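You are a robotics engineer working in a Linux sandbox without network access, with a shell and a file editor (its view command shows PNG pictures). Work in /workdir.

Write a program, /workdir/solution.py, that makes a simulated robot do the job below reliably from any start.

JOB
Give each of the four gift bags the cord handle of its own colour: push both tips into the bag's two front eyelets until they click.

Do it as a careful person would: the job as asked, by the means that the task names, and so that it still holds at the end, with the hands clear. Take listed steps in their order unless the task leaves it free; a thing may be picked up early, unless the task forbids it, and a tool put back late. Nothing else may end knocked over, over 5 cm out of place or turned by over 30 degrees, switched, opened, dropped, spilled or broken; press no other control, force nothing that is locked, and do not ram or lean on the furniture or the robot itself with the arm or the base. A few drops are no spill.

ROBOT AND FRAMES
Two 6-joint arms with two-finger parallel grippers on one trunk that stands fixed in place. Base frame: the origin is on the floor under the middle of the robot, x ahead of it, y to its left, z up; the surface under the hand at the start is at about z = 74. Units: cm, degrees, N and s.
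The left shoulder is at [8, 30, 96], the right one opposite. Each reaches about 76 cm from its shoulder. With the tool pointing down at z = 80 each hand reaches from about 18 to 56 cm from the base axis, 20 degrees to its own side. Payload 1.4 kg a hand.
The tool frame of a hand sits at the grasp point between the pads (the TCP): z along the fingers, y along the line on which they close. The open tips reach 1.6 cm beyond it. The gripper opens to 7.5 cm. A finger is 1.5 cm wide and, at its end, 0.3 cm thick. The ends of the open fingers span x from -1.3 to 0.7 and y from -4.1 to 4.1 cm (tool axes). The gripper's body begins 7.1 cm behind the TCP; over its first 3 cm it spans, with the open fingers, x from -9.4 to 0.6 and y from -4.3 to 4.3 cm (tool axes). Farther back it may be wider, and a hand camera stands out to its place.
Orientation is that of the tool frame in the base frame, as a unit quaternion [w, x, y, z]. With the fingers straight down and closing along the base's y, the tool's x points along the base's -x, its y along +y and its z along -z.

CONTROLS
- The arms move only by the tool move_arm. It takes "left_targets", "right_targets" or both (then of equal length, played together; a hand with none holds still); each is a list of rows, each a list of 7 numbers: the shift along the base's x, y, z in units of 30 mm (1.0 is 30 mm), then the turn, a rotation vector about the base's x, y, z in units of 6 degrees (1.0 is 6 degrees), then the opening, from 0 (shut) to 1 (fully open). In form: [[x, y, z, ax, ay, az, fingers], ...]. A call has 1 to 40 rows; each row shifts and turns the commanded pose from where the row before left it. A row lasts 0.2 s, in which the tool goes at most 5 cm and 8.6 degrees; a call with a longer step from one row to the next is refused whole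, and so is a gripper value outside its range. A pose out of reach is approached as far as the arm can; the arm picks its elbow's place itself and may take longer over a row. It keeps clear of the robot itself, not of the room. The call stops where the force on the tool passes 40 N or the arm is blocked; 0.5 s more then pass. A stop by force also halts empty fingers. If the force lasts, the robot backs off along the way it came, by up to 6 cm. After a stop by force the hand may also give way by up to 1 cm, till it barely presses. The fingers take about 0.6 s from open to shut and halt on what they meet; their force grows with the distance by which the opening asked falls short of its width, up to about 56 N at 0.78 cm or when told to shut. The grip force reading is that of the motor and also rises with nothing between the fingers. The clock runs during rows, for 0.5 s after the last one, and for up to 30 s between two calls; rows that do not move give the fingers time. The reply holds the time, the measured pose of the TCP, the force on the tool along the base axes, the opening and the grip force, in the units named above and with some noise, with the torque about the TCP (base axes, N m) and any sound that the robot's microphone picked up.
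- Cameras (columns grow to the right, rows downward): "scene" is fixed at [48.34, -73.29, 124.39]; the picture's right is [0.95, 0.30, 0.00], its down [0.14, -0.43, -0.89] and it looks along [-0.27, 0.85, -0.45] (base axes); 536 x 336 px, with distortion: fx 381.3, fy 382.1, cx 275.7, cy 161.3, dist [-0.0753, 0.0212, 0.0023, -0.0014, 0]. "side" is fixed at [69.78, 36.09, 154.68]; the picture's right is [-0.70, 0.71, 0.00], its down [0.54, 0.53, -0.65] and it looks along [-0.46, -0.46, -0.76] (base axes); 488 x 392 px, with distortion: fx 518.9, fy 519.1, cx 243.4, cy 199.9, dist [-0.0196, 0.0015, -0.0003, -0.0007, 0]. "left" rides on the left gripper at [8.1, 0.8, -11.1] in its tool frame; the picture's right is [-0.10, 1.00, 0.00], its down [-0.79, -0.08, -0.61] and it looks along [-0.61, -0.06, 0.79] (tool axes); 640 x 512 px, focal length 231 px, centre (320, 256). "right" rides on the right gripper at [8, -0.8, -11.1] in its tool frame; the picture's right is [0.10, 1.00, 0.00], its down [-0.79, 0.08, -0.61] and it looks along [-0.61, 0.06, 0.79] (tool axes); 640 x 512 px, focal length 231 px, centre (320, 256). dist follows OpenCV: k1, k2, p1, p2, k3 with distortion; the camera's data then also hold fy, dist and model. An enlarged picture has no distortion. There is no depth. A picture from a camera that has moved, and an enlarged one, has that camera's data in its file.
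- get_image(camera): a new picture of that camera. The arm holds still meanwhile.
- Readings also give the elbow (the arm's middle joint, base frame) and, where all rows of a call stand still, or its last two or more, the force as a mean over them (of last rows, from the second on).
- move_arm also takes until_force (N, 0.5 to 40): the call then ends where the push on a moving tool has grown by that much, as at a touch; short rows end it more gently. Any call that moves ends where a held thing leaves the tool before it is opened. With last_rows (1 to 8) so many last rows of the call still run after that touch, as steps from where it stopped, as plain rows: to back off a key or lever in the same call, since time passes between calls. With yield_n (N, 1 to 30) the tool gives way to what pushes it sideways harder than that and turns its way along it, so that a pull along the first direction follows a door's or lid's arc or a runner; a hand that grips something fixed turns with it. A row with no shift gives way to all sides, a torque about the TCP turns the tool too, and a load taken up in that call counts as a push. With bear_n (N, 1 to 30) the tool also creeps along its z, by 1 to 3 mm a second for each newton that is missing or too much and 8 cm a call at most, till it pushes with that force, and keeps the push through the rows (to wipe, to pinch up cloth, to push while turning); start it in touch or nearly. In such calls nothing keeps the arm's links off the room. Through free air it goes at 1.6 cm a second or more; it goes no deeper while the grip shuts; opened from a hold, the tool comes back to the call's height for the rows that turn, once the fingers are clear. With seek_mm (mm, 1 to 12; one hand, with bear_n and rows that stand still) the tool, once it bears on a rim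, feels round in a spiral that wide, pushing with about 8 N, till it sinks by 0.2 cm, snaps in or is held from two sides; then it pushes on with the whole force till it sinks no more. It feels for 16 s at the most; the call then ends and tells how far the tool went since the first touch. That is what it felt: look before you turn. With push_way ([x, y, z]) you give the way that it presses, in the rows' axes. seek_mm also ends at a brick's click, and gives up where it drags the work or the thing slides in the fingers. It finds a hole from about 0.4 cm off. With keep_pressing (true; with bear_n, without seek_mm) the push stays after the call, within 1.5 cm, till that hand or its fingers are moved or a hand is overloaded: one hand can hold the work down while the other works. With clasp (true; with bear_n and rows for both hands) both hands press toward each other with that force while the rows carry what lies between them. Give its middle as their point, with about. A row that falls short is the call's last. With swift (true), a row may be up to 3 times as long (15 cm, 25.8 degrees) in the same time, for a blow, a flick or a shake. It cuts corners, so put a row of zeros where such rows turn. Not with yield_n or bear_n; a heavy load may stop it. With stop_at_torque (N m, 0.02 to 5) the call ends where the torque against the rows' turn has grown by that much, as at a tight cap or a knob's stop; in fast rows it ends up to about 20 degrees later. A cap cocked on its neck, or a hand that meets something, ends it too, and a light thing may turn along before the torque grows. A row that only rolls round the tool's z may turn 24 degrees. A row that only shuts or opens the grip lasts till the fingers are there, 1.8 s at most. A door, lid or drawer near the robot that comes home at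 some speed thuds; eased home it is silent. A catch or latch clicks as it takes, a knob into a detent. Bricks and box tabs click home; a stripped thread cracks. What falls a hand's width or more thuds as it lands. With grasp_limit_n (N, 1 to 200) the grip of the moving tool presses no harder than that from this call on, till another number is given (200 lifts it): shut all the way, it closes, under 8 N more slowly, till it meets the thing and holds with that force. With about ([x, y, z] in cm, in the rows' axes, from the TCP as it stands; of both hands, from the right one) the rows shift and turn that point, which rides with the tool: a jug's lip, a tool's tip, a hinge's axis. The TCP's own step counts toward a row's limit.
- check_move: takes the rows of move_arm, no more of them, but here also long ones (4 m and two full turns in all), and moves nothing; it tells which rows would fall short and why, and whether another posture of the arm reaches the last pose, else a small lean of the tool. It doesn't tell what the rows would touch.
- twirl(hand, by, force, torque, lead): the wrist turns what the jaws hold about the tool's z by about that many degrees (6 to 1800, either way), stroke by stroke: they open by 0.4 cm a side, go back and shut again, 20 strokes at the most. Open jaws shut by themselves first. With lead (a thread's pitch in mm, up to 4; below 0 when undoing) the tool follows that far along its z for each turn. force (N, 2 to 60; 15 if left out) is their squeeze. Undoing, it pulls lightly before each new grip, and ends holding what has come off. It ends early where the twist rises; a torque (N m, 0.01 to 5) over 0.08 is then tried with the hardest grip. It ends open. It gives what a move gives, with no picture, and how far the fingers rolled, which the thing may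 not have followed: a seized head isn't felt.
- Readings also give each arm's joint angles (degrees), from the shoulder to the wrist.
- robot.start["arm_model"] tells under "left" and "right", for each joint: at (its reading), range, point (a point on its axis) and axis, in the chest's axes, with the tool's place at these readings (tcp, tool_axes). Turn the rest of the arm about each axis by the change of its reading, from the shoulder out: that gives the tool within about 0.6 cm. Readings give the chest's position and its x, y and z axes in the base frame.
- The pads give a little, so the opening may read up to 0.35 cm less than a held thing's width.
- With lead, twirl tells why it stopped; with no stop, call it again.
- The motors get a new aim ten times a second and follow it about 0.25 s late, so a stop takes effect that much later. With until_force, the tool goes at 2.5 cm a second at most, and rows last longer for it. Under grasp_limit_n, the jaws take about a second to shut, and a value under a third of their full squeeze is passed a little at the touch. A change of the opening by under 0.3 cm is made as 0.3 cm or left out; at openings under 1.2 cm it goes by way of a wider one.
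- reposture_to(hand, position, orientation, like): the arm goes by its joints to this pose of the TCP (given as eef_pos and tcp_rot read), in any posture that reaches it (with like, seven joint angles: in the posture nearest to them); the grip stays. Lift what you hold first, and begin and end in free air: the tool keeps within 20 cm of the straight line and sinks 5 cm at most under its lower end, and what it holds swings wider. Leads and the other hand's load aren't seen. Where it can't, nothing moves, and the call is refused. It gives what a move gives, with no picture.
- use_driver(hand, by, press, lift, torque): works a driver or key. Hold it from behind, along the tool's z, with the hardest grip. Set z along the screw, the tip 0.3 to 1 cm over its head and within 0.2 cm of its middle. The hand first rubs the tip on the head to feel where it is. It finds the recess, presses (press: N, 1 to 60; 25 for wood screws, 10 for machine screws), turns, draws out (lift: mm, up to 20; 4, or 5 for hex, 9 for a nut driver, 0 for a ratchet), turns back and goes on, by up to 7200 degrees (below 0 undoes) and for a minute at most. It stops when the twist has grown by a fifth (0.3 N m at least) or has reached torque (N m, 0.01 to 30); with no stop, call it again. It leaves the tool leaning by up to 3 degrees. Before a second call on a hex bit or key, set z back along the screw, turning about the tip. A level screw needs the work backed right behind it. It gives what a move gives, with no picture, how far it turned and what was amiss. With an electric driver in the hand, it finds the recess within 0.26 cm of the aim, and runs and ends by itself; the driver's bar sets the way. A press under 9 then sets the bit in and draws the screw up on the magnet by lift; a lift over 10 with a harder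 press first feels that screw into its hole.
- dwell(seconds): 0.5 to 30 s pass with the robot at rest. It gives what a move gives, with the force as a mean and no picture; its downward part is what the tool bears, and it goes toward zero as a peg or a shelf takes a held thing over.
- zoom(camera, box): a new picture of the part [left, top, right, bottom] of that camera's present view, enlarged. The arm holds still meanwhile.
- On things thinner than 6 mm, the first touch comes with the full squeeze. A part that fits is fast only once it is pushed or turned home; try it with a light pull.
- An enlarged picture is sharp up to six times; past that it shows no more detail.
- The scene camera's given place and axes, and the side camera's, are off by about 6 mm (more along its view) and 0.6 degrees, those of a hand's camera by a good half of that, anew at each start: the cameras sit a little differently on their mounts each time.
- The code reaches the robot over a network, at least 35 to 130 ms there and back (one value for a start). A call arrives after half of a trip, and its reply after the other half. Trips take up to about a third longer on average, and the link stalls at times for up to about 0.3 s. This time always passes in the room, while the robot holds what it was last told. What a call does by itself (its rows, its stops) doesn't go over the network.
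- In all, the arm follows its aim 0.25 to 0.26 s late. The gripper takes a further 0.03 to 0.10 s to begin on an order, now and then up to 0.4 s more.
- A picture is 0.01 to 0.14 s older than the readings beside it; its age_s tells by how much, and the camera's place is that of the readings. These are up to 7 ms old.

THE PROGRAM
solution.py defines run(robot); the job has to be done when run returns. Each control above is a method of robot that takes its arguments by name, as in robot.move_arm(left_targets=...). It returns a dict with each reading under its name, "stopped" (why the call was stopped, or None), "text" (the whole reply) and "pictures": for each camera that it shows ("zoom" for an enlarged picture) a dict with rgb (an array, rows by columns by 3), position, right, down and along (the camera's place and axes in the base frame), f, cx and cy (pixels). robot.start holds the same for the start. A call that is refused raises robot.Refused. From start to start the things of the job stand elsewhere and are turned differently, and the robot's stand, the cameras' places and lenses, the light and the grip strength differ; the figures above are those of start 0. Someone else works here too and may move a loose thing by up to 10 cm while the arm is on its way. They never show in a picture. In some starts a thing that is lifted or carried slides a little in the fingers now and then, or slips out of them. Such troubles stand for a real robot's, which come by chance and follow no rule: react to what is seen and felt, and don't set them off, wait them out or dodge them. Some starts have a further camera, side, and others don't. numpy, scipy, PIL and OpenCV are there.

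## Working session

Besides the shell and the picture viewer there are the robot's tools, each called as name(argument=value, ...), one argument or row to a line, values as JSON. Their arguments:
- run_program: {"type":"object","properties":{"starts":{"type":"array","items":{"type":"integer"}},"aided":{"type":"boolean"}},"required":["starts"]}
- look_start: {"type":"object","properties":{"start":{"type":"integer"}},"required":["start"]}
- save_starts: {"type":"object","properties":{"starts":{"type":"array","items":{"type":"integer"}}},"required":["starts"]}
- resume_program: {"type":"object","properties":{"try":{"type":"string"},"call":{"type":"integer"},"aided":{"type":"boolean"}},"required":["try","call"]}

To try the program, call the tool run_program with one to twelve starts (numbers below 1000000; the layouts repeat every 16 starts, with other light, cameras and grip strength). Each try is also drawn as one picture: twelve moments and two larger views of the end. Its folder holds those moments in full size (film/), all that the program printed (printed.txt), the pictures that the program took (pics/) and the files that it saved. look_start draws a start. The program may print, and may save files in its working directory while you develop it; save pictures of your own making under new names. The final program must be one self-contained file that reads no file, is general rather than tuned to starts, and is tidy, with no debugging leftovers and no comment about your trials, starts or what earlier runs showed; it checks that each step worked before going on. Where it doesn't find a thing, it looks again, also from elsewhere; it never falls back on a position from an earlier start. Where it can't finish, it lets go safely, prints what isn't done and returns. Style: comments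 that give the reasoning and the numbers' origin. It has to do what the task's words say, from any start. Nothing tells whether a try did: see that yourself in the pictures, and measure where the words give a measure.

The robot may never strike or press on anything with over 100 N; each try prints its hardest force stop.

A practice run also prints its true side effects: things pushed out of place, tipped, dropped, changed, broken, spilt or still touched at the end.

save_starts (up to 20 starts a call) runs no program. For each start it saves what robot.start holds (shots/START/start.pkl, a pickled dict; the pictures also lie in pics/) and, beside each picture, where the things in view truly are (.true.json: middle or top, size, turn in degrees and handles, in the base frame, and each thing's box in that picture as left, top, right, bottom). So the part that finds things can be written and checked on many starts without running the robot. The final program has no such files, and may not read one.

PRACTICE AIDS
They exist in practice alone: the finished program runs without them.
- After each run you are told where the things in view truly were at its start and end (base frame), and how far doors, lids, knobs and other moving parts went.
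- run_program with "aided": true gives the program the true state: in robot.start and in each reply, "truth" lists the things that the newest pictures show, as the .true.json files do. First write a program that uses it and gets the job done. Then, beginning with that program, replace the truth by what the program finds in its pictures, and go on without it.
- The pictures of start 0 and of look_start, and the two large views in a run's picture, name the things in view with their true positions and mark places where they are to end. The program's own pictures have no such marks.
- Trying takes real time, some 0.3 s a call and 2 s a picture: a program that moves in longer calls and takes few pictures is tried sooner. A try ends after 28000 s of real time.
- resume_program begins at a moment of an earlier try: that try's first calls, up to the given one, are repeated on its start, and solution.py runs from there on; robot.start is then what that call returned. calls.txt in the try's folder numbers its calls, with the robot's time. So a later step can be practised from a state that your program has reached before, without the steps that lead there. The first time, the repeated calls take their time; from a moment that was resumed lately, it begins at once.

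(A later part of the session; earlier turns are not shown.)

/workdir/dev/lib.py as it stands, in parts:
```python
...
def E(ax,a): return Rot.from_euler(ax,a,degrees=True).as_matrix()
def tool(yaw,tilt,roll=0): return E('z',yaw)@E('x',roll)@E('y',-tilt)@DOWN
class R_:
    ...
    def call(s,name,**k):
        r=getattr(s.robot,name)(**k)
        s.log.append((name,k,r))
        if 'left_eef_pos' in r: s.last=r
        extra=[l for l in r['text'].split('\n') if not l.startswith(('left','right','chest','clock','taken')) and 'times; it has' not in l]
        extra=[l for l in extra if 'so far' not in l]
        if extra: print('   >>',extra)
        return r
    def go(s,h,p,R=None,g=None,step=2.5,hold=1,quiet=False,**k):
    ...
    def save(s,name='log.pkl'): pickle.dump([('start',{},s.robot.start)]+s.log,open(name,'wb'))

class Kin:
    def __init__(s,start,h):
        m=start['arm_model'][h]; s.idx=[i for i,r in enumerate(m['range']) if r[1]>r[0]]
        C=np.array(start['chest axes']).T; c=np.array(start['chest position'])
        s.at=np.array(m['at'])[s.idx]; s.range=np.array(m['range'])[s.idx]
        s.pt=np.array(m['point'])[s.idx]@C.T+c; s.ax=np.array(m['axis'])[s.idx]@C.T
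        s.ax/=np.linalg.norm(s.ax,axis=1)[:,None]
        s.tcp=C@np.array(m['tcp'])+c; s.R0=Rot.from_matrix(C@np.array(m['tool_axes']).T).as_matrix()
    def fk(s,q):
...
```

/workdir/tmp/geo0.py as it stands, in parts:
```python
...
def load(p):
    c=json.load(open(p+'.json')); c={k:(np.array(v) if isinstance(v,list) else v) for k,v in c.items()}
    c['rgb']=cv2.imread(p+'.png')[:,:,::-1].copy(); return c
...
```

View /workdir/tmp/a.png

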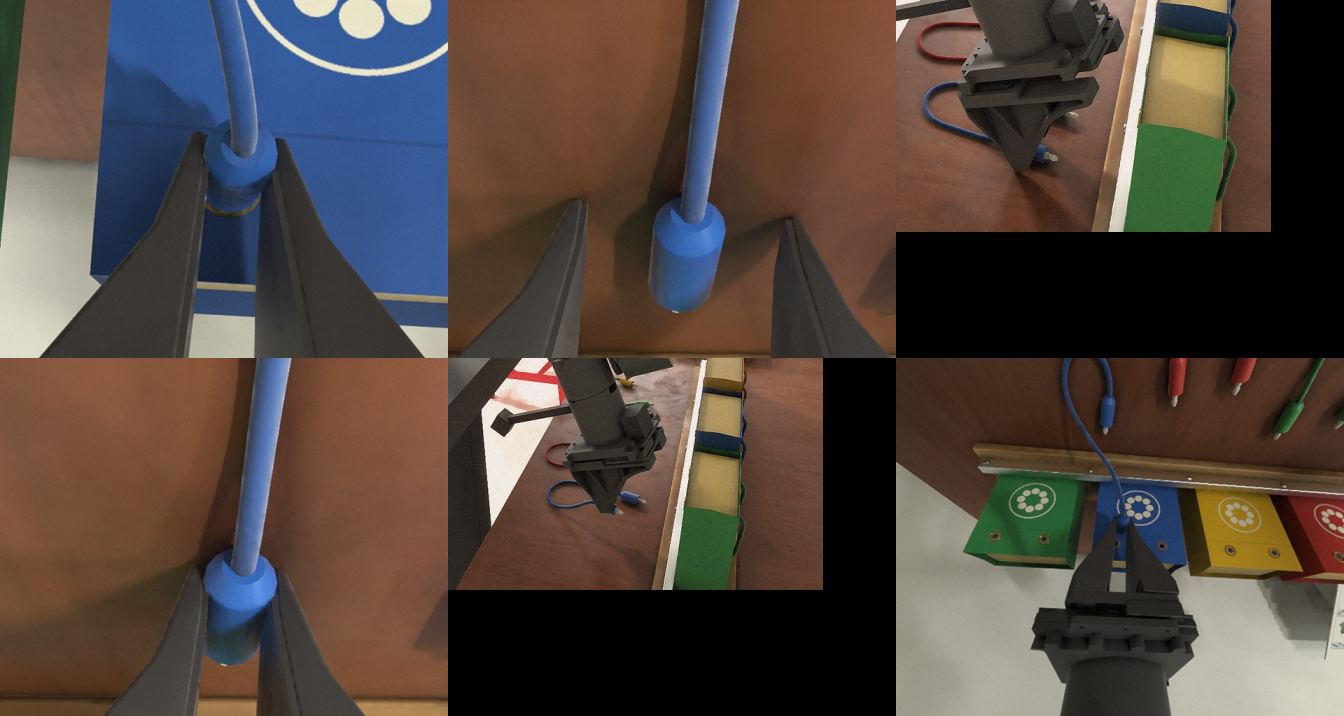

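```bash
cd /workdir && cat > solution.py <<'E'
import sys; sys.path.insert(0,'/workdir/dev')
from lib import *
def run(robot):
    r=R_(robot)
    t=robot.start['truth']; t=t['things'] if isinstance(t,dict) else t
    tips=[a for a in t if a['name'].endswith('handle tip')]
    LAY=pickle.load(open('/workdir/tmp/lay.pkl','rb'))
    a=tips[0]
    n=min(LAY,key=lambda n:sum(min(np.hypot(y-a['centre'][1],x-a['centre'][0]) for y,x,_ in LAY[n][2][a['name'].split()[0]]) for a in tips))
    fx,cy,T=LAY[n]
    for h,sg in (('left',1),('right',-1)): r.go(h,[27,38*sg,101],tool(0,0),quiet=True)
    for h,sg in (('left',1),('right',-1)):
        r.go(h,[37,20*sg,100],tool(0,50),quiet=True,g=1)
        r.call('zoom',camera=h,box=[230,170,410,314])
        for y in (18,4):
            r.go(h,[36,y*sg,93],tool(0,30),quiet=True,g=1)
            r.call('get_image',camera=h)
        for y in (2,16):
            r.go(h,[fx-14,cy+y*sg,88],tool(0,15),quiet=True,g=1)
            r.call('get_image',camera=h)
        for col in (('yellow','red') if sg>0 else ('blue','green')):
            y,x,yaw=T[col][0 if sg<0 else 1]
            R=tool(yaw,38); b=np.array([x,y,74.6])-0.55*E('z',yaw)[:,0]
            r.go(h,b-R@[0,0,1]+[0,0,4],R,quiet=True,g=0.4)
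            r.call('get_image',camera=h)
            r.call('zoom',camera=h,box=[250,120,390,232])
            r.go(h,r.cmd[h][0]+[-2,0,8],quiet=True)
        r.go(h,[30,20*sg,98],tool(0,0),quiet=True)
        r.go(h,[27,38*sg,101],tool(0,0),quiet=True)
    r.save()
E
```

```text
(no output)
```

run_program(
  starts=[1,2,3,4,6,7,9,11,12,14],
  aided=true,
)

```text
start 1: the program ran to its end; ended at 54 s after 42 calls; force stops 0; side effects: none; picture: runs/013_start1/film.png
truly, at the start (base frame, cm): red cord handle middle [35.9, -11.6, 74.3]; red handle tip middle [42.8, -12.0, 74.6], turned -115.0 degrees; red handle tip middle [40.6, -16.5, 74.6], turned -115.0 degrees; yellow cord handle middle [25.2, 6.7, 73.8]; yellow handle tip middle [29.0, 12.4, 74.6], turned -56.0 degrees; yellow handle tip middle [31.8, 8.3, 74.6], turned -56.0 degrees; blue cord handle middle [30.4, -26.5, 74.3]; blue handle tip middle [35.3, -21.7, 74.6], turned -66.0 degrees; blue handle tip middle [37.3, -26.2, 74.6], turned -66.0 degrees; green cord handle middle [33.3, 3.8, 74.3]; green handle tip middle [40.0, 5.7, 74.6], turned -96.0 degrees; green handle tip middle [39.5, 0.7, 74.6], turned -96.0 degrees; feed plate middle [47.5, 31.5, 75.3], turned 0.0 degrees; bridge middle [39.5, 39.2, 74.6], turned -90.0 degrees
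truly, at the end (base frame, cm): red cord handle middle [35.9, -11.6, 74.3]; red handle tip middle [42.8, -12.0, 74.6], turned -115.0 degrees; red handle tip middle [40.6, -16.5, 74.6], turned -115.0 degrees; yellow cord handle middle [25.2, 6.7, 73.8]; yellow handle tip middle [29.0, 12.4, 74.6], turned -56.0 degrees; yellow handle tip middle [31.8, 8.3, 74.6], turned -56.0 degrees; blue cord handle middle [30.4, -26.5, 74.3]; blue handle tip middle [35.3, -21.7, 74.6], turned -66.0 degrees; blue handle tip middle [37.3, -26.2, 74.6], turned -66.0 degrees; green cord handle middle [33.3, 3.8, 74.3]; green handle tip middle [40.0, 5.7, 74.6], turned -96.0 degrees; green handle tip middle [39.5, 0.7, 74.6], turned -96.0 degrees; bridge middle [39.5, 39.2, 74.6], turned -90.0 degrees; feed plate middle [47.5, 31.5, 75.3], turned 0.0 degrees; bridge middle [39.5, 44.8, 74.6], turned -90.0 degrees; bearing block middle [37.3, 51.8, 75.3], turned -90.0 degrees

start 2: the program ran to its end; ended at 54 s after 42 calls; force stops 0; side effects: none; picture: runs/013_start2/film.png
truly, at the start (base frame, cm): red cord handle middle [34.7, -4.2, 74.3]; red handle tip middle [41.3, -2.2, 74.6], turned -94.0 degrees; red handle tip middle [40.9, -7.2, 74.6], turned -94.0 degrees; yellow cord handle middle [30.5, 21.8, 74.3]; yellow handle tip middle [37.3, 22.9, 74.6], turned -102.0 degrees; yellow handle tip middle [36.3, 18.0, 74.6], turned -102.0 degrees; blue cord handle middle [33.2, -25.7, 74.3]; blue handle tip middle [37.1, -20.0, 74.6], turned -55.0 degrees; blue handle tip middle [39.9, -24.1, 74.6], turned -55.0 degrees; green cord handle middle [33.9, 7.5, 74.3]; green handle tip middle [40.8, 6.6, 74.6], turned -119.0 degrees; green handle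 tip middle [38.4, 2.3, 74.6], turned -119.0 degrees; feed plate middle [47.5, 36.5, 75.3], turned 0.0 degrees
truly, at the end (base frame, cm): red cord handle middle [34.7, -4.2, 74.3]; red handle tip middle [41.3, -2.2, 74.6], turned -94.0 degrees; red handle tip middle [40.9, -7.2, 74.6], turned -94.0 degrees; yellow cord handle middle [30.5, 21.8, 74.3]; yellow handle tip middle [37.3, 22.9, 74.6], turned -102.0 degrees; yellow handle tip middle [36.3, 18.0, 74.6], turned -102.0 degrees; blue cord handle middle [33.2, -25.7, 74.3]; blue handle tip middle [37.1, -20.0, 74.6], turned -55.0 degrees; blue handle tip middle [39.9, -24.1, 74.6], turned -55.0 degrees; green cord handle middle [33.9, 7.5, 74.3]; green handle tip middle [40.8, 6.6, 74.6], turned -119.0 degrees; green handle tip middle [38.4, 2.3, 74.6], turned -119.0 degrees; bridge middle [39.5, 44.2, 74.6], turned -90.0 degrees; feed plate middle [47.5, 36.5, 75.3], turned 0.0 degrees; side cheek middle [55.0, 45.0, 78.1], turned -90.0 degrees

start 3: the program ran to its end; ended at 56 s after 42 calls; force stops 0; side effects: none; picture: runs/013_start3/film.png
truly, at the start (base frame, cm): red cord handle middle [36.6, -6.1, 74.3]; red handle tip middle [43.5, -7.0, 74.6], turned -118.0 degrees; red handle tip middle [41.1, -11.4, 74.6], turned -118.0 degrees; yellow cord handle middle [31.1, 19.0, 74.1]; yellow handle tip middle [37.5, 21.6, 74.6], turned -90.0 degrees; yellow handle tip middle [37.5, 16.6, 74.6], turned -90.0 degrees; blue cord handle middle [34.0, -17.3, 74.3]; blue handle tip middle [40.5, -15.0, 74.6], turned -91.0 degrees; blue handle tip middle [40.4, -20.0, 74.6], turned -91.0 degrees; green cord handle middle [38.9, 4.3, 74.3]; green handle tip middle [44.2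, 8.7, 74.6], turned -72.0 degrees; green handle tip middle [45.8, 3.9, 74.6], turned -72.0 degrees
truly, at the end (base frame, cm): red cord handle middle [36.6, -6.1, 74.3]; red handle tip middle [43.5, -7.0, 74.6], turned -118.0 degrees; red handle tip middle [41.1, -11.4, 74.6], turned -118.0 degrees; yellow cord handle middle [31.1, 19.0, 74.1]; yellow handle tip middle [37.5, 21.6, 74.6], turned -90.0 degrees; yellow handle tip middle [37.5, 16.6, 74.6], turned -90.0 degrees; blue cord handle middle [34.0, -17.3, 74.3]; blue handle tip middle [40.5, -15.0, 74.6], turned -91.0 degrees; blue handle tip middle [40.4, -20.0, 74.6], turned -91.0 degrees; green cord handle middle [38.9, 4.3, 74.3]; green handle tip middle [44.2, 8.7, 74.6], turned -72.0 degrees; green handle tip middle [45.8, 3.9, 74.6], turned -72.0 degrees; bridge middle [44.5, 44.2, 74.6], turned -90.0 degrees; bridge middle [44.5, 49.8, 74.6], turned -90.0 degrees; bearing block middle [42.3, 56.8, 75.3], turned -90.0 degrees; feed plate middle [52.5, 36.5, 75.3], turned 0.0 degrees

start 4: the program ran to its end; ended at 55 s after 42 calls; force stops 0; side effects: none; picture: runs/013_start4/film.png
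truly, at the start (base frame, cm): red cord handle middle [32.4, -3.3, 74.3]; red handle tip middle [38.0, 0.8, 74.6], turned -74.0 degrees; red handle tip middle [39.3, -4.0, 74.6], turned -74.0 degrees; yellow cord handle middle [41.1, 24.5, 74.3]; yellow handle tip middle [47.9, 23.3, 74.6], turned -120.0 degrees; yellow handle tip middle [45.4, 19.0, 74.6], turned -120.0 degrees; blue cord handle middle [35.9, -18.4, 74.3]; blue handle tip middle [42.8, -17.9, 74.6], turned -107.0 degrees; blue handle tip middle [41.3, -22.7, 74.6], turned -107.0 degrees; green cord handle middle [41.5, 2.2, 74.3]; green handle tip middle [46.3, 2.4, 74.6], turned -80.0 degrees; green handle tip middle [47.2, -2.5, 74.6], turned -80.0 degrees
truly, at the end (base frame, cm): red cord handle middle [32.4, -3.3, 74.3]; red handle tip middle [38.0, 0.8, 74.6], turned -74.0 degrees; red handle tip middle [39.3, -4.0, 74.6], turned -74.0 degrees; yellow cord handle middle [41.1, 24.5, 74.3]; yellow handle tip middle [47.9, 23.3, 74.6], turned -120.0 degrees; yellow handle tip middle [45.4, 19.0, 74.6], turned -120.0 degrees; blue cord handle middle [35.9, -18.4, 74.3]; blue handle tip middle [42.8, -17.9, 74.6], turned -107.0 degrees; blue handle tip middle [41.3, -22.7, 74.6], turned -107.0 degrees; green cord handle middle [41.5, 2.2, 74.3]; green handle tip middle [46.3, 2.4, 74.6], turned -80.0 degrees; green handle tip middle [47.2, -2.5, 74.6], turned -80.0 degrees; bridge middle [44.5, 44.2, 74.6], turned -90.0 degrees; bridge middle [44.5, 49.8, 74.6], turned -90.0 degrees; bearing block middle [42.3, 56.8, 75.3], turned -90.0 degrees; feed plate middle [52.5, 36.5, 75.3], turned 0.0 degrees

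start 6: the program ran to its end; ended at 51 s after 42 calls; force stops 0; side effects: none; picture: runs/013_start6/film.png
truly, at the start (base frame, cm): red cord handle middle [31.4, 2.2, 74.3]; red handle tip middle [38.0, 4.1, 74.6], turned -95.0 degrees; red handle tip middle [37.6, -0.9, 74.6], turned -95.0 degrees; yellow cord handle middle [24.9, 23.2, 73.6]; yellow handle tip middle [30.6, 26.6, 74.6], turned -82.0 degrees; yellow handle tip middle [31.3, 21.7, 74.6], turned -82.0 degrees; blue cord handle middle [27.9, -16.3, 74.3]; blue handle tip middle [33.1, -11.8, 74.6], turned -71.0 degrees; blue handle tip middle [34.8, -16.5, 74.6], turned -71.0 degrees; green cord handle middle [36.0, 13.8, 74.3]; green handle tip middle [42.9, 13.5, 74.6], turned -114.0 degrees; green handle tip middle [40.9, 8.9, 74.6], turned -114.0 degrees; feed plate middle [47.5, 41.5, 75.3], turned 0.0 degrees; bridge middle [39.5, 49.2, 74.6], turned -90.0 degrees; bridge middle [39.5, 54.8, 74.6], turned -90.0 degrees; side cheek middle [55.0, 50.0, 78.1], turned -90.0 degrees
truly, at the end (base frame, cm): red cord handle middle [31.4, 2.2, 74.3]; red handle tip middle [38.0, 4.1, 74.6], turned -95.0 degrees; red handle tip middle [37.6, -0.9, 74.6], turned -95.0 degrees; yellow cord handle middle [24.9, 23.2, 73.6]; yellow handle tip middle [30.6, 26.6, 74.6], turned -82.0 degrees; yellow handle tip middle [31.3, 21.7, 74.6], turned -82.0 degrees; blue cord handle middle [27.9, -16.3, 74.3]; blue handle tip middle [33.1, -11.8, 74.6], turned -71.0 degrees; blue handle tip middle [34.8, -16.5, 74.6], turned -71.0 degrees; green cord handle middle [36.0, 13.8, 74.3]; green handle tip middle [42.9, 13.5, 74.6], turned -114.0 degrees; green handle tip middle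 [40.9, 8.9, 74.6], turned -114.0 degrees; feed plate middle [47.5, 41.5, 75.3], turned 0.0 degrees; bridge middle [39.5, 49.2, 74.6], turned -90.0 degrees; bridge middle [39.5, 54.8, 74.6], turned -90.0 degrees; side cheek middle [55.0, 50.0, 78.1], turned -90.0 degrees

start 7: the program ran to its end; ended at 53 s after 42 calls; force stops 0; side effects: none; picture: runs/013_start7/film.png
truly, at the start (base frame, cm): red cord handle middle [35.8, -14.0, 74.3]; red handle tip middle [41.4, -9.9, 74.6], turned -75.0 degrees; red handle tip middle [42.7, -14.7, 74.6], turned -75.0 degrees; yellow cord handle middle [32.9, 17.9, 74.3]; yellow handle tip middle [39.6, 16.1, 74.6], turned -126.0 degrees; yellow handle tip middle [36.6, 12.1, 74.6], turned -126.0 degrees; blue cord handle middle [31.0, -24.3, 74.3]; blue handle tip middle [36.7, -20.3, 74.6], turned -76.0 degrees; blue handle tip middle [37.8, -25.2, 74.6], turned -76.0 degrees; green cord handle middle [33.9, 2.5, 74.3]; green handle tip middle [40.8, 2.2, 74.6], turned -114.0 degrees; green handle tip middle [38.7, -2.4, 74.6], turned -114.0 degrees; feed plate middle [47.5, 31.5, 75.3], turned 0.0 degrees; bridge middle [39.5, 39.2, 74.6], turned -90.0 degrees
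truly, at the end (base frame, cm): red cord handle middle [35.8, -14.0, 74.3]; red handle tip middle [41.4, -9.9, 74.6], turned -75.0 degrees; red handle tip middle [42.7, -14.7, 74.6], turned -75.0 degrees; yellow cord handle middle [32.9, 17.9, 74.3]; yellow handle tip middle [39.6, 16.1, 74.6], turned -126.0 degrees; yellow handle tip middle [36.6, 12.1, 74.6], turned -126.0 degrees; blue cord handle middle [31.0, -24.3, 74.3]; blue handle tip middle [36.7, -20.3, 74.6], turned -76.0 degrees; blue handle tip middle [37.8, -25.2, 74.6], turned -76.0 degrees; green cord handle middle [33.9, 2.5, 74.3]; green handle tip middle [40.8, 2.2, 74.6], turned -114.0 degrees; green handle tip middle [38.7, -2.4, 74.6], turned -114.0 degrees; bridge middle [39.5, 39.2, 74.6], turned -90.0 degrees; bridge middle [39.5, 44.8, 74.6], turned -90.0 degrees; bearing block middle [37.3, 51.8, 75.3], turned -90.0 degrees; feed plate middle [47.5, 31.5, 75.3], turned 0.0 degrees

start 9: the program ran to its end; ended at 54 s after 42 calls; force stops 0; side effects: none; picture: runs/013_start9/film.png
truly, at the start (base frame, cm): red cord handle middle [38.3, -10.3, 74.3]; red handle tip middle [43.4, -5.6, 74.6], turned -69.0 degrees; red handle tip middle [45.2, -10.3, 74.6], turned -69.0 degrees; yellow cord handle middle [29.9, 19.2, 73.6]; yellow handle tip middle [36.3, 21.0, 74.6], turned -95.0 degrees; yellow handle tip middle [35.9, 16.2, 74.6], turned -95.0 degrees; blue cord handle middle [29.3, -14.2, 73.0]; blue handle tip middle [33.4, -10.4, 74.6], turned -80.0 degrees; blue handle tip middle [36.5, -15.5, 74.6], turned -84.0 degrees; green cord handle middle [37.6, 11.6, 74.3]; green handle tip middle [44.5, 12.0, 74.6], turned -108.0 degrees; green handle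 tip middle [42.9, 7.2, 74.6], turned -108.0 degrees; feed plate middle [52.5, 36.5, 75.3], turned 0.0 degrees; bridge middle [44.5, 44.2, 74.6], turned -90.0 degrees
truly, at the end (base frame, cm): red cord handle middle [38.3, -10.3, 74.3]; red handle tip middle [43.4, -5.6, 74.6], turned -69.0 degrees; red handle tip middle [45.2, -10.3, 74.6], turned -69.0 degrees; yellow cord handle middle [29.9, 19.2, 73.6]; yellow handle tip middle [36.3, 21.0, 74.6], turned -95.0 degrees; yellow handle tip middle [35.9, 16.2, 74.6], turned -95.0 degrees; blue cord handle middle [29.3, -14.2, 73.0]; blue handle tip middle [33.4, -10.4, 74.6], turned -80.0 degrees; blue handle tip middle [36.5, -15.5, 74.6], turned -84.0 degrees; green cord handle middle [37.6, 11.6, 74.3]; green handle tip middle [44.5, 12.0, 74.6], turned -108.0 degrees; green handle tip middle [42.9, 7.2, 74.6], turned -108.0 degrees; bridge middle [44.5, 44.2, 74.6], turned -90.0 degrees; bridge middle [44.5, 49.8, 74.6], turned -90.0 degrees; bearing block middle [42.3, 56.8, 75.3], turned -90.0 degrees; feed plate middle [52.5, 36.5, 75.3], turned 0.0 degrees

start 11: the program ran to its end; ended at 53 s after 42 calls; force stops 0; side effects: none; picture: runs/013_start11/film.png
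truly, at the start (base frame, cm): red cord handle middle [35.3, -3.8, 74.3]; red handle tip middle [40.7, 0.5, 74.6], turned -72.0 degrees; red handle tip middle [42.2, -4.2, 74.6], turned -72.0 degrees; yellow cord handle middle [30.6, 9.1, 74.0]; yellow handle tip middle [36.7, 12.1, 74.6], turned -86.0 degrees; yellow handle tip middle [37.1, 7.1, 74.6], turned -86.0 degrees; blue cord handle middle [35.6, -16.5, 74.3]; blue handle tip middle [42.5, -17.5, 74.6], turned -119.0 degrees; blue handle tip middle [40.0, -21.9, 74.6], turned -119.0 degrees; green cord handle middle [37.8, 8.5, 74.3]; green handle tip middle [42.9, 13.3, 74.6], turned -76.0 degrees; green handle tip middle [44.1, 8.5, 74.6], turned -76.0 degrees
truly, at the end (base frame, cm): red cord handle middle [35.3, -3.8, 74.3]; red handle tip middle [40.7, 0.5, 74.6], turned -72.0 degrees; red handle tip middle [42.2, -4.2, 74.6], turned -72.0 degrees; yellow cord handle middle [30.6, 9.1, 74.0]; yellow handle tip middle [36.7, 12.1, 74.6], turned -86.0 degrees; yellow handle tip middle [37.1, 7.1, 74.6], turned -86.0 degrees; blue cord handle middle [35.6, -16.5, 74.3]; blue handle tip middle [42.5, -17.5, 74.6], turned -119.0 degrees; blue handle tip middle [40.0, -21.9, 74.6], turned -119.0 degrees; green cord handle middle [37.8, 8.5, 74.3]; green handle tip middle [42.9, 13.3, 74.6], turned -76.0 degrees; green handle tip middle [44.1, 8.5, 74.6], turned -76.0 degrees; bridge middle [44.5, 44.2, 74.6], turned -90.0 degrees; bridge middle [44.5, 49.8, 74.6], turned -90.0 degrees; feed plate middle [52.5, 36.5, 75.3], turned 0.0 degrees; side cheek middle [60.0, 45.0, 78.1], turned -90.0 degrees

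start 12: the program ran to its end; ended at 57 s after 42 calls; force stops 0; side effects: none; picture: runs/013_start12/film.png
truly, at the start (base frame, cm): red cord handle middle [32.3, 3.4, 74.3]; red handle tip middle [39.2, 3.2, 74.6], turned -112.0 degrees; red handle tip middle [37.3, -1.4, 74.6], turned -112.0 degrees; yellow cord handle middle [34.7, 25.6, 74.3]; yellow handle tip middle [39.0, 31.0, 74.6], turned -60.0 degrees; yellow handle tip middle [41.5, 26.7, 74.6], turned -60.0 degrees; blue cord handle middle [27.6, -10.2, 74.3]; blue handle tip middle [33.5, -6.6, 74.6], turned -80.0 degrees; blue handle tip middle [34.4, -11.5, 74.6], turned -80.0 degrees; green cord handle middle [28.5, 13.1, 74.3]; green handle tip middle [33.4, 17.9, 74.6], turned -67.0 degrees; green handle tip middle [35.4, 13.3, 74.6], turned -67.0 degrees; feed plate middle [47.5, 46.5, 75.3], turned 0.0 degrees; bridge middle [39.5, 54.2, 74.6], turned -90.0 degrees
truly, at the end (base frame, cm): red cord handle middle [32.3, 3.4, 74.3]; red handle tip middle [39.2, 3.2, 74.6], turned -112.0 degrees; red handle tip middle [37.3, -1.4, 74.6], turned -112.0 degrees; yellow cord handle middle [34.7, 25.6, 74.3]; yellow handle tip middle [39.0, 31.0, 74.6], turned -60.0 degrees; yellow handle tip middle [41.5, 26.7, 74.6], turned -60.0 degrees; blue cord handle middle [27.6, -10.2, 74.3]; blue handle tip middle [33.5, -6.6, 74.6], turned -80.0 degrees; blue handle tip middle [34.4, -11.5, 74.6], turned -80.0 degrees; green cord handle middle [28.5, 13.1, 74.3]; green handle tip middle [33.4, 17.9, 74.6], turned -67.0 degrees; green handle tip middle [35.4, 13.3, 74.6], turned -67.0 degrees; bridge middle [39.5, 54.2, 74.6], turned -90.0 degrees; feed plate middle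 [47.5, 46.5, 75.3], turned 0.0 degrees; bridge middle [39.5, 59.8, 74.6], turned -90.0 degrees

start 14: the program ran to its end; ended at 55 s after 42 calls; force stops 0; side effects: none; picture: runs/013_start14/film.png
truly, at the start (base frame, cm): red cord handle middle [34.1, -7.0, 74.3]; red handle tip middle [40.3, -4.0, 74.6], turned -85.0 degrees; red handle tip middle [40.8, -8.9, 74.6], turned -85.0 degrees; yellow cord handle middle [33.1, 22.0, 74.3]; yellow handle tip middle [40.0, 22.8, 74.6], turned -104.0 degrees; yellow handle tip middle [38.8, 18.0, 74.6], turned -104.0 degrees; blue cord handle middle [41.3, -14.3, 74.3]; blue handle tip middle [48.2, -14.4, 74.6], turned -112.0 degrees; blue handle tip middle [46.4, -19.1, 74.6], turned -112.0 degrees; green cord handle middle [38.0, 14.0, 74.3]; green handle tip middle [44.6, 12.0, 74.6], turned -128.0 degrees; green handle tip middle [41.5, 8.0, 74.6], turned -128.0 degrees; feed plate middle [52.5, 36.5, 75.3], turned 0.0 degrees; bridge middle [44.5, 44.2, 74.6], turned -90.0 degrees
truly, at the end (base frame, cm): red cord handle middle [34.1, -7.0, 74.3]; red handle tip middle [40.3, -4.0, 74.6], turned -85.0 degrees; red handle tip middle [40.8, -8.9, 74.6], turned -85.0 degrees; yellow cord handle middle [33.1, 22.0, 74.3]; yellow handle tip middle [40.0, 22.8, 74.6], turned -104.0 degrees; yellow handle tip middle [38.8, 18.0, 74.6], turned -104.0 degrees; blue cord handle middle [41.3, -14.3, 74.3]; blue handle tip middle [48.2, -14.4, 74.6], turned -112.0 degrees; blue handle tip middle [46.4, -19.1, 74.6], turned -112.0 degrees; green cord handle middle [38.0, 14.0, 74.3]; green handle tip middle [44.6, 12.0, 74.6], turned -128.0 degrees; green handle tip middle [41.5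, 8.0, 74.6], turned -128.0 degrees; bridge middle [44.5, 44.2, 74.6], turned -90.0 degrees; bridge middle [44.5, 49.8, 74.6], turned -90.0 degrees; bearing block middle [42.3, 56.8, 75.3], turned -90.0 degrees; feed plate middle [52.5, 36.5, 75.3], turned 0.0 degrees
```

```bash
cd /workdir && python3 - <<'E'
import pickle,numpy as np,cv2
ims=[]
for s in (1,9):
    L=pickle.load(open(f'runs/013_start{s}/log.pkl','rb'))
    P=[(i,n,k,list(r['pictures'].values())[0]) for i,(n,k,r) in enumerate(L) if n in('get_image','zoom')]
    print([(i,n[0],k['camera'][0]) for i,n,k,p in P])
    sel=P[:9] if s==9 else P[9:]
    ims+= [cv2.resize(p['rgb'],None,fx=.5,fy=.5,interpolation=cv2.INTER_AREA) for _,_,_,p in sel]
ims+=[ims[0]*0]*2
cv2.imwrite('tmp/a.png',np.vstack([np.hstack(ims[i:i+5]) for i in range(0,20,5)])[:,:,::-1])
E
```

```text
[(4, 'z', 'l'), (6, 'g', 'l'), (8, 'g', 'l'), (10, 'g', 'l'), (12, 'g', 'l'), (14, 'g', 'l'), (15, 'z', 'l'), (18, 'g', 'l'), (19, 'z', 'l'), (24, 'z', 'r'), (26, 'g', 'r'), (28, 'g', 'r'), (30, 'g', 'r'), (32, 'g', 'r'), (34, 'g', 'r'), (35, 'z', 'r'), (38, 'g', 'r'), (39, 'z', 'r')]
[(4, 'z', 'l'), (6, 'g', 'l'), (8, 'g', 'l'), (10, 'g', 'l'), (12, 'g', 'l'), (14, 'g', 'l'), (15, 'z', 'l'), (18, 'g', 'l'), (19, 'z', 'l'), (24, 'z', 'r'), (26, 'g', 'r'), (28, 'g', 'r'), (30, 'g', 'r'), (32, 'g', 'r'), (34, 'g', 'r'), (35, 'z', 'r'), (38, 'g', 'r'), (39, 'z', 'r')]
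```

View /workdir/tmp/a.png

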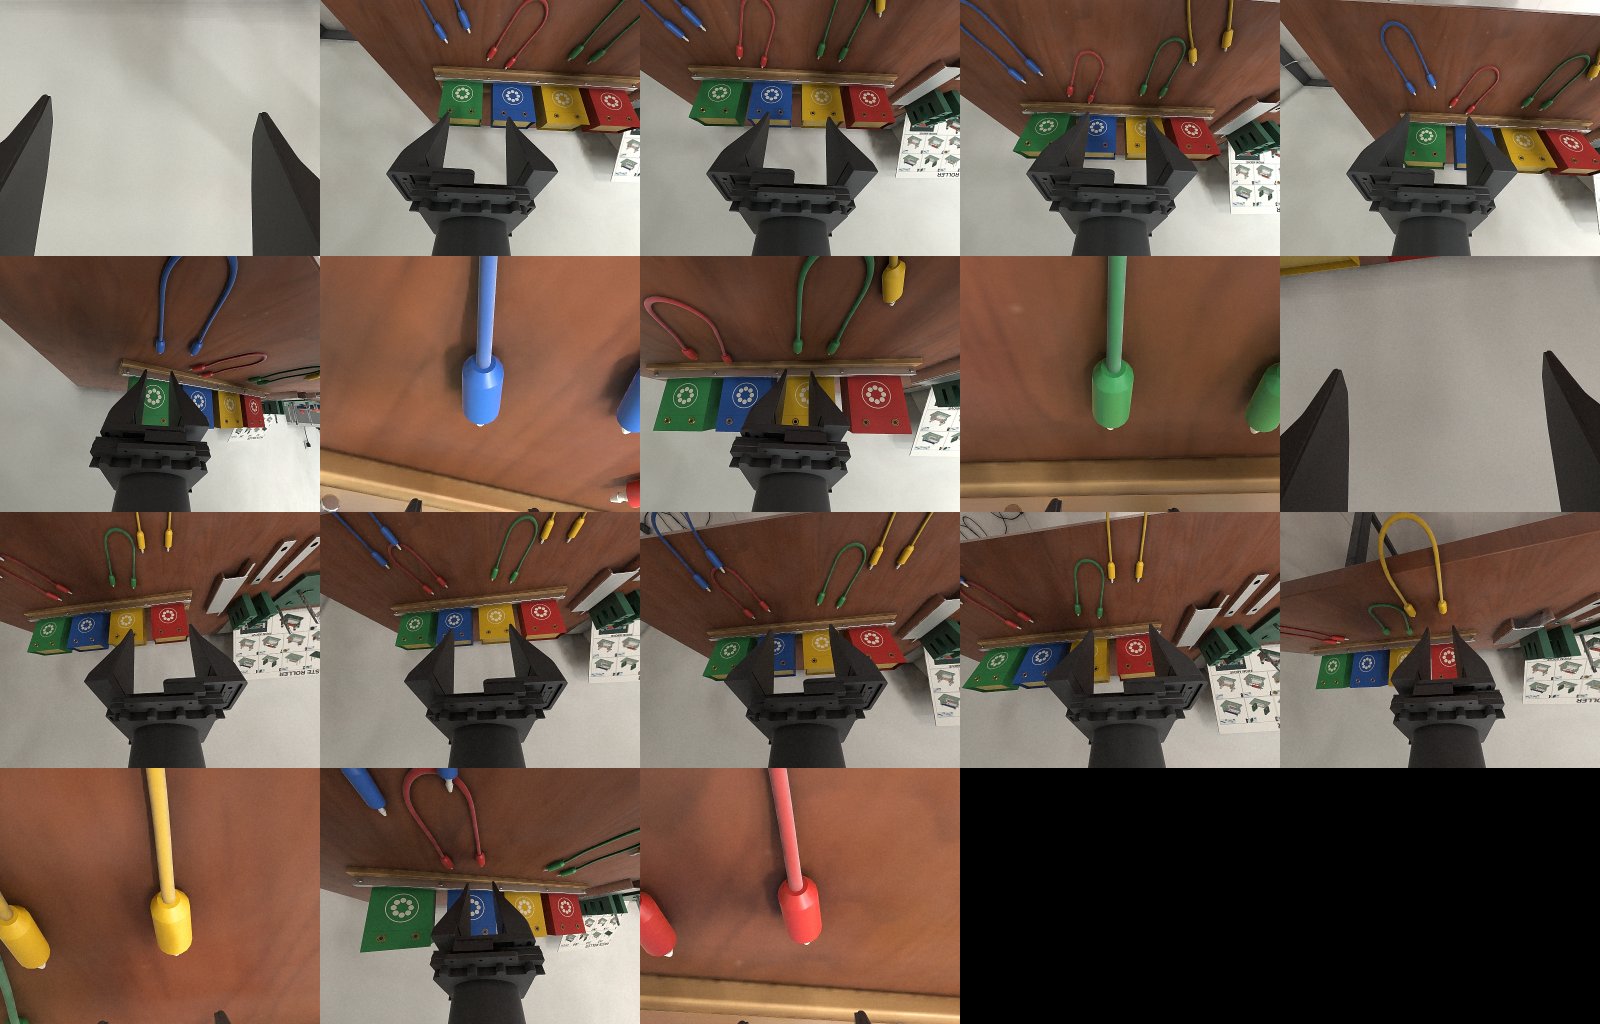

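```bash
cd /workdir && cat > dev/p1.py <<'E'
"""Give each of the four gift bags the cord handle of its own colour.

The arms read their pose several degrees wrong, so everything is measured in the
hand cameras against the emblems and eyelets printed on the bags. Poses are 4x4
matrices in the rack frame: origin on the table in the plane of the bags' faces,
x into the bags, y to the robot's left, z up. Units are cm, degrees and N.
A tip's frame lies in the middle of its barrel, with x toward the pin.
"""
import cv2
import numpy as np
from numpy.linalg import inv, norm
from scipy.optimize import least_squares
from scipy.spatial.transform import Rotation

# Hue in degrees of the four colours that bags and handles come in.
HUES = {"red": 0, "yellow": 47, "green": 130, "blue": 218}
COLOURS = list(HUES)

# A bag's face as measured in rectified pictures: (y, z) from the bag's middle
# on the table. The emblem is a slightly squat ring around eight dots.
EYE_HEIGHT, EYE_PROUD, HOLE_RADIUS = 11.3, 0.065, 0.35
EYES = np.array([[-2.5, EYE_HEIGHT], [2.5, EYE_HEIGHT]])
EMBLEM, RING_RADIUS, DOT_RADIUS, SQUAT = np.array([0, 6.33]), 2.55, 0.45, 0.973
DOTS = EMBLEM + 1.36 * np.array([[np.cos(a), SQUAT * np.sin(a)] for a in np.arange(8) * np.pi / 4])
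BAG_TOP = 13.3


# ------------------------------------------------------------------ geometry

def shift(x=0.0, y=0.0, z=0.0):
    pose = np.eye(4)
    pose[:3, 3] = x, y, z
    return pose


def turn(axis, degrees):
    pose = np.eye(4)
    pose[:3, :3] = Rotation.from_euler(axis, degrees, degrees=True).as_matrix()
    return pose


def make_pose(position, axes):
    """Pose from a position and the three axes, made exactly square."""
    pose = shift(*position)
    pose[:3, :3] = Rotation.from_matrix(np.transpose(axes)).as_matrix()
    return pose


def place(pose, points):
    return np.asarray(points) @ pose[:3, :3].T + pose[:3, 3]


def between(start, end):
    """Shift and rotation vector (degrees) that lead from start to end; takes stacks."""
    spin = end[..., :3, :3] @ np.swapaxes(start[..., :3, :3], -1, -2)
    spin = Rotation.from_matrix(spin).as_rotvec(degrees=True)
    return np.concatenate([end[..., :3, 3] - start[..., :3, 3], spin], -1)


def heading(pose):
    return np.degrees(np.arctan2(pose[1, 0], pose[0, 0]))


def pointing(tilt):
    """Fingers down and closing along y, their ends swung forward by tilt."""
    return turn("y", 180 - tilt)


class Chain:
    """Kinematics of one arm in the base frame, from the robot's own arm model."""

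    def __init__(self, start, hand):
        model = start["arm_model"][hand]
        chest = make_pose(start["chest position"], start["chest axes"])
        self.used = [i for i, (low, high) in enumerate(model["range"]) if high > low]
        self.zero = np.array(model["at"])[self.used]
        self.low, self.high = np.array(model["range"], float)[self.used].T
        self.points = place(chest, np.array(model["point"])[self.used])
        axes = np.array(model["axis"])[self.used] @ chest[:3, :3].T
        self.axes = axes / norm(axes, axis=1, keepdims=True)
        self.tool = chest @ make_pose(model["tcp"], model["tool_axes"])
        self.twists = np.zeros((6, 4, 4))
        for twist, point, axis in zip(self.twists, self.points, self.axes):
            twist[:3, :3] = np.cross(np.eye(3), axis)
            twist[:3, 3] = np.cross(point, axis)

    def links(self, q):
        angle = np.radians(q - self.zero)[..., None, None]
        steps = np.eye(4) + np.sin(angle) * self.twists + (1 - np.cos(angle)) * (self.twists @ self.twists)
        for i in range(1, 6):
            steps[..., i, :, :] = steps[..., i - 1, :, :] @ steps[..., i, :, :]
        return steps

    def pose(self, q):
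        return self.links(q)[..., 5, :, :] @ self.tool

    def jacobian(self, q):
        """Shift (cm) and turn (degrees) of the tool for a degree of each joint."""
        links = self.links(q)
        axes = np.einsum("...jab,jb->...ja", links[..., :3, :3], self.axes)
        points = np.einsum("...jab,jb->...ja", links[..., :3, :3], self.points) + links[..., :3, 3]
        tcp = (links[..., 5:, :, :] @ self.tool)[..., :3, 3]
        return np.swapaxes(np.concatenate([np.radians(np.cross(axes, tcp - points)), axes], -1), -1, -2)

    def solve(self, goal, q):
        """Joint angles for a pose (or a stack of them), and what is left of the way."""
        q = np.broadcast_to(q, goal.shape[:-2] + (6,))
        weight = np.array([1, 1, 1, 0.3, 0.3, 0.3])  # a degree moves the hand's length by 0.3 cm
        for _ in range(40):
            miss = between(self.pose(q), goal) * weight
            if np.abs(miss).max() < 1e-3:
                break
            jac = self.jacobian(q) * weight[:, None]
            step = np.linalg.solve(np.swapaxes(jac, -1, -2) @ jac + 1e-4 * np.eye(6),
                                   np.swapaxes(jac, -1, -2) @ miss[..., None])[..., 0]
            step *= 20 / np.maximum(20, np.abs(step).max(-1, keepdims=True))
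            q = np.clip(q + step, self.low, self.high)
        return q, norm(miss, axis=-1)


# ------------------------------------------------------------------ pictures

class View:
    """A picture of a hand camera, with that camera's pose in the rack frame."""

    def __init__(self, picture, pose=None):
        self.rgb = np.asarray(picture["rgb"])[:, :, :3].astype(np.float32)
        self.f = picture["f"]
        self.centre = np.array([picture["cx"], picture["cy"]]) - 0.5
        self.pose = pose

    def project(self, points):
        local = (np.asarray(points) - self.pose[:3, 3]) @ self.pose[:3, :3]
        return local[..., :2] / np.maximum(local[..., 2:], 0.5) * self.f + self.centre

    def sample(self, image, points):
        uv = self.project(points).astype(np.float32)
        return cv2.remap(image, uv[..., 0], uv[..., 1], cv2.INTER_LINEAR)

    def pixel_size(self, point):
        return norm(np.asarray(point) - self.pose[:3, 3]) / self.f

    def paleness(self):
        """1 for white, grey or black, near 0 for a strong colour, whatever the light."""
        high, low = self.rgb.max(2), self.rgb.min(2)
        return cv2.GaussianBlur(1 - (high - low) / (high + 12), (0, 0), 0.5)


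def ramp(distance, width):
    """Soft step from 0 to 1 around distance 0."""
    return 0.5 + 0.5 * np.tanh(0.85 * distance / width)


def hue_gap(rgb, colour):
    hue = cv2.cvtColor(rgb, cv2.COLOR_RGB2HSV)[..., 0]
    return np.abs((hue - HUES[colour] + 180) % 360 - 180)


def face_grid(at, half, step):
    """Points of the plane of the faces in a square around at = (y, z)."""
    offsets = np.arange(-round(half / step), round(half / step) + 1) * step
    y, z = np.meshgrid(at[0] + offsets, at[1] + offsets)
    return np.stack([0 * y, y, z], -1)


def face_print(points, blur):
    """The pale marks of a bag's face at these points."""
    def radius(middle, squat):
        return np.hypot(points[..., 1] - middle[0], (points[..., 2] - middle[1]) / squat)
    ring = radius(EMBLEM, SQUAT) - RING_RADIUS
    marks = ramp(0.05 - ring, blur) - ramp(-0.05 - ring, blur)
    marks += sum(ramp(DOT_RADIUS - radius(dot, SQUAT), blur) for dot in DOTS)
    marks += sum(ramp(HOLE_RADIUS - radius(eye, 1), blur) for eye in EYES)
    return marks.astype(np.float32)


def match_mark(view, pale, bag_y, at, half, reach, step):
    """Look for the part of the print around at within reach: its correlation and pixel."""
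    blur = max(0.04, step, 0.9 * view.pixel_size([0, bag_y + at[0], at[1]]))
    seen = view.sample(pale, face_grid(at, half + reach, step) + [0, bag_y, 0])
    score = cv2.matchTemplate(seen, face_print(face_grid(at, half, step), blur), cv2.TM_CCOEFF_NORMED)
    row, col = np.unravel_index(score.argmax(), score.shape)
    if not (0 < row < len(score) - 1 and 0 < col < len(score) - 1):
        return 0, None
    peak = [index + 0.5 * (a - c) / min(a - 2 * b + c, -1e-9) - len(score) // 2 for index, (a, b, c) in
            ((col, score[row, col - 1:col + 2]), (row, score[row - 1:row + 2, col]))]
    return score[row, col], view.project([0, bag_y + at[0] + peak[0] * step, at[1] + peak[1] * step])


def search_emblems(view):
    """Emblems anywhere on upright planes near the expected one: {colour: (score, point)}."""
    step, half = 0.2, 2.8
    pale, found = view.paleness(), {}
    emblem = face_print(face_grid(EMBLEM, half, step), 0.25)
    y, z = np.meshgrid(np.arange(-55, 55, step), np.arange(-4, 18, step))
    inner = (slice(len(emblem) // 2, -(len(emblem) // 2)),) * 2
    for x in np.arange(-14.0, 14):
        points = np.stack([x + 0 * y, y, z], -1)
        score = cv2.matchTemplate(view.sample(pale, points), emblem, cv2.TM_CCOEFF_NORMED)
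        paint = cv2.blur(view.sample(view.rgb, points), emblem.shape)[inner]
        for colour in COLOURS:
            own = score * (hue_gap(paint, colour) < 22) * (paint.min(2) < 0.75 * paint.max(2))
            best = np.unravel_index(own.argmax(), own.shape)
            if own[best] > found.get(colour, (0.6,))[0]:
                found[colour] = own[best], points[inner][best]
    return found


class Rack:
    """A running estimate of where the bags stand and how wrong the arms' readings are.

    The state holds the faces' x, the table's z and the rack's yaw in the base
    frame, each bag's y, and six joint offsets for each arm. A picture also gets
    offsets of its own, for what changes with posture and load.
    """
    OWN_SPREAD = np.array([0.25, 0.25, 0.3, 0.45, 0.45, 0.45])

    def __init__(self):
        self.state = np.r_[50, 74, 0, np.zeros(16)]  # mid-reach and the table height of the task text
        self.certainty = np.diag(1 / np.r_[10, 1, 2, [40] * 4, [2.5] * 12])
        self.known = set()

    def frame(self, state=None):
        x, z, yaw = (self.state if state is None else state)[:3]
        return shift(x, 0, z) @ turn("z", yaw)

    def bag_y(self, colour):
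        return self.state[3 + COLOURS.index(colour)]

    def eyelet(self, colour, side):
        return np.array([-EYE_PROUD, self.bag_y(colour) + EYES[side, 0], EYE_HEIGHT])

    def adopt(self, view):
        """Start the estimate of bags that this picture shows for the first time."""
        found = search_emblems(view)
        if found and not self.known:
            x = np.median([point[0] for _, point in found.values()])
            self.state[0] += x
            view.pose = shift(-x) @ view.pose
            found = search_emblems(view)
        eye = view.pose[:3, 3]
        for colour, (_, point) in found.items():
            if colour not in self.known and abs(point[0]) < 3:
                self.state[3 + COLOURS.index(colour)] = np.interp(0, [eye[0], 1e3], [eye[1], eye[1] + (
                    point[1] - eye[1]) * (1e3 - eye[0]) / (point[0] - eye[0])])
                self.known.add(colour)

    def fit(self, arm, view, marks, spread):
        """Least squares of state and the picture's own offsets; sets the view's pose."""
        bags, spots, pixels = (np.array(column) for column in zip(*marks))

        def misses(x):
            view.pose = inv(self.frame(x)) @ arm.chain.pose(arm.q + x[arm.slot] + x[-6:]) @ arm.mount
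            return view.project(spots + np.outer(x[3 + bags], [0, 1, 0])) - pixels

        def residuals(x):
            return np.r_[(misses(x) * weight[:, None]).ravel() / spread,
                         self.certainty @ (x[:-6] - self.state), x[-6:] / self.OWN_SPREAD]

        x, weight = np.r_[self.state, np.zeros(6)], np.ones(len(bags))
        for _ in range(3):  # marks that a cord or finger half hides lose their weight
            result = least_squares(residuals, x, method="lm", xtol=1e-4)
            x = result.x
            off = norm(misses(x), axis=1) / spread
            weight = 1 / (1 + (off / 2) ** 2)
        return x, result.jac, off

    def locate(self, arm, view, reach):
        """Refine the view's pose on the bags' print and learn from it. False if that fails."""
        guess, pale = view.pose, view.paleness()
        rough = [(EMBLEM, 2.7, 0, 0.55)]
        eyes = [(eye, 0.55, EYE_PROUD, 0.75) for eye in EYES]
        dots = [(dot, 0.7, 0, 0.78) for dot in DOTS]
        for parts, span, step, spread in ((rough, reach, 0.1, 1.0), (dots + eyes, 0.4, 0.05, 0.25)):
            marks = []
            for colour in sorted(self.known):
                for at, half, proud, least in parts:
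                    score, pixel = match_mark(view, pale, self.bag_y(colour), at, half, span, step)
                    if score > least:
                        marks.append((COLOURS.index(colour), [-proud, *at], pixel))
            if marks:
                x, jac, off = self.fit(arm, view, marks, spread)
        if len(marks) < 6 or np.mean(off < 2) < 0.7 or np.abs(x[-6:] / self.OWN_SPREAD).max() > 6:
            view.pose = guess
            return False
        self.state, arm.own = x[:-6], x[-6:]
        self.certainty = np.linalg.cholesky(inv(inv(jac.T @ jac)[:-6, :-6])).T
        view.marks = len(marks), np.median(off) * spread
        return True
E
cat > tmp/fing.py <<'E'
import sys,pickle; sys.path.insert(0,'/workdir/dev')
from p1 import *
np.set_printoptions(precision=3,suppress=True,linewidth=200)
def reading(r,h):
    w,x,y,z=r[h+'_tcp_rot']; return make_pose(r[h+'_eef_pos'],Rotation.from_quat([x,y,z,w]).as_matrix().T)
def cam(p): return make_pose(p['position'],[p['right'],p['down'],p['along']])
M={'left':[],'right':[]};D=[]
for s in (1,2,3,4,6,7,9,11,12,14):
    L=pickle.load(open(f'runs/013_start{s}/log.pkl','rb'))
    for i,(n,k,r) in enumerate(L):
        if n=='get_image': h=k['camera']; M[h].append(inv(reading(L[i-1][2],h))@cam(r['pictures'][h]))
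    for h,i in(('left',4),('right',24)):
        v=View(L[i][2]['pictures']['zoom']); g=cv2.GaussianBlur(v.rgb.mean(2),(0,0),1).astype(np.uint8)
        m=cv2.threshold(g,0,1,cv2.THRESH_BINARY_INV+cv2.THRESH_OTSU)[1]
        n,lab=cv2.connectedComponents(m); o=[]
        for u in (40,590):
            vv,uu=np.nonzero(lab==lab[480,u]); t=vv<vv.min()+8; o.append([uu[t].mean(),vv.min()-.5])
        D.append((s,h,(np.array(o)-v.centre)/v.f,L[i-1][2][h+'_gripper_width']))
mount={}
for h in M:
    m=np.mean(M[h],0); mount[h]=make_pose(m[:3,3],m[:3,:3].T); print(h,m,np.std(M[h],0).max())
def res(x,d,t=np.zeros(3)):
    P=np.array([[x[0],-x[1],x[2]],[x[0],x[1],x[2]]]); Y=place(inv(mount[d[1]]),P)+t; return (Y[:,:2]/Y[:,2:]-d[2]).ravel()*15
x=least_squares(lambda x:np.concatenate([res(x,d) for d in D]),[0,3.9,1.5]).x; print(x)
T=[]
for d in D:
    r=least_squares(lambda t:res(x,d,t),np.zeros(3)); t=mount[d[1]][:3,:3]@r.x; T.append(t); print(d[0],d[1],t,r.fun,d[3])
print(np.std(T,0))
E
python3 tmp/fing.py
```

```text
left [[ -0.097  -0.787  -0.609   8.014]
 [  0.995  -0.077  -0.06    0.79 ]
 [  0.     -0.612   0.791 -11.075]
 [  0.      0.      0.      1.   ]] 0.09693749570087838
right [[  0.098  -0.787  -0.609   7.989]
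 [  0.995   0.078   0.06   -0.795]
 [  0.     -0.612   0.791 -11.078]
 [  0.      0.      0.      1.   ]] 0.11986516916006547
[-0.183  4.304  2.824]
1 left [-0.393 -0.126  0.279] [-0.001 -0.011  0.001  0.011] 7.5
1 right [-0.149 -0.126  0.068] [ 0.002 -0.018 -0.002  0.019] 7.5
2 left [-0.117  0.226  0.244] [-0.001 -0.013  0.001  0.012] 7.5
2 right [-0.13  -0.017  0.168] [-0.002  0.018  0.002 -0.019] 7.5
3 left [-0.002  0.199 -0.395] [-0.    -0.004  0.     0.004] 7.5
3 right [ 0.365 -0.037 -0.649] [-0.001  0.006  0.001 -0.007] 7.5
4 left [ 0.    -0.192  0.153] [ 0.002  0.027 -0.002 -0.026] 7.51
4 right [ 0.062  0.502 -0.18 ] [-0.003  0.029  0.003 -0.03 ] 7.51
6 left [ 0.206 -0.122 -0.151] [ 0.001  0.008 -0.001 -0.008] 7.5
6 right [ 0.635 -0.028 -0.708] [ 0.    -0.002 -0.     0.002] 7.5
7 left [-0.105 -0.544  0.138] [ 0.001  0.015 -0.001 -0.014] 7.5
7 right [-0.087  0.029  0.984] [-0.001  0.006  0.001 -0.007] 7.5
9 left [-0.361 -0.006  0.458] [-0.    -0.003  0.     0.003] 7.5
9 right [-0.185  0.111 -0.302] [ 0.001 -0.011 -0.001  0.012] 7.5
11 left [-0.393  0.355  0.297] [-0.    -0.001  0.     0.001] 7.49
11 right [ 0.19  -0.323  0.507] [ 0.    -0.006 -0.     0.006] 7.49
12 left [ 0.166 -0.082 -0.462] [-0.001 -0.009  0.001  0.008] 7.51
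12 right [ 0.396 -0.151 -0.087] [ 0.001 -0.007 -0.001  0.007] 7.51
14 left [-0.179  0.391 -0.08 ] [-0.002 -0.02   0.002  0.02 ] 7.5
14 right [-0.041  0.11  -0.074] [-0.003  0.032  0.003 -0.033] 7.5
[0.263 0.241 0.4  ]
```

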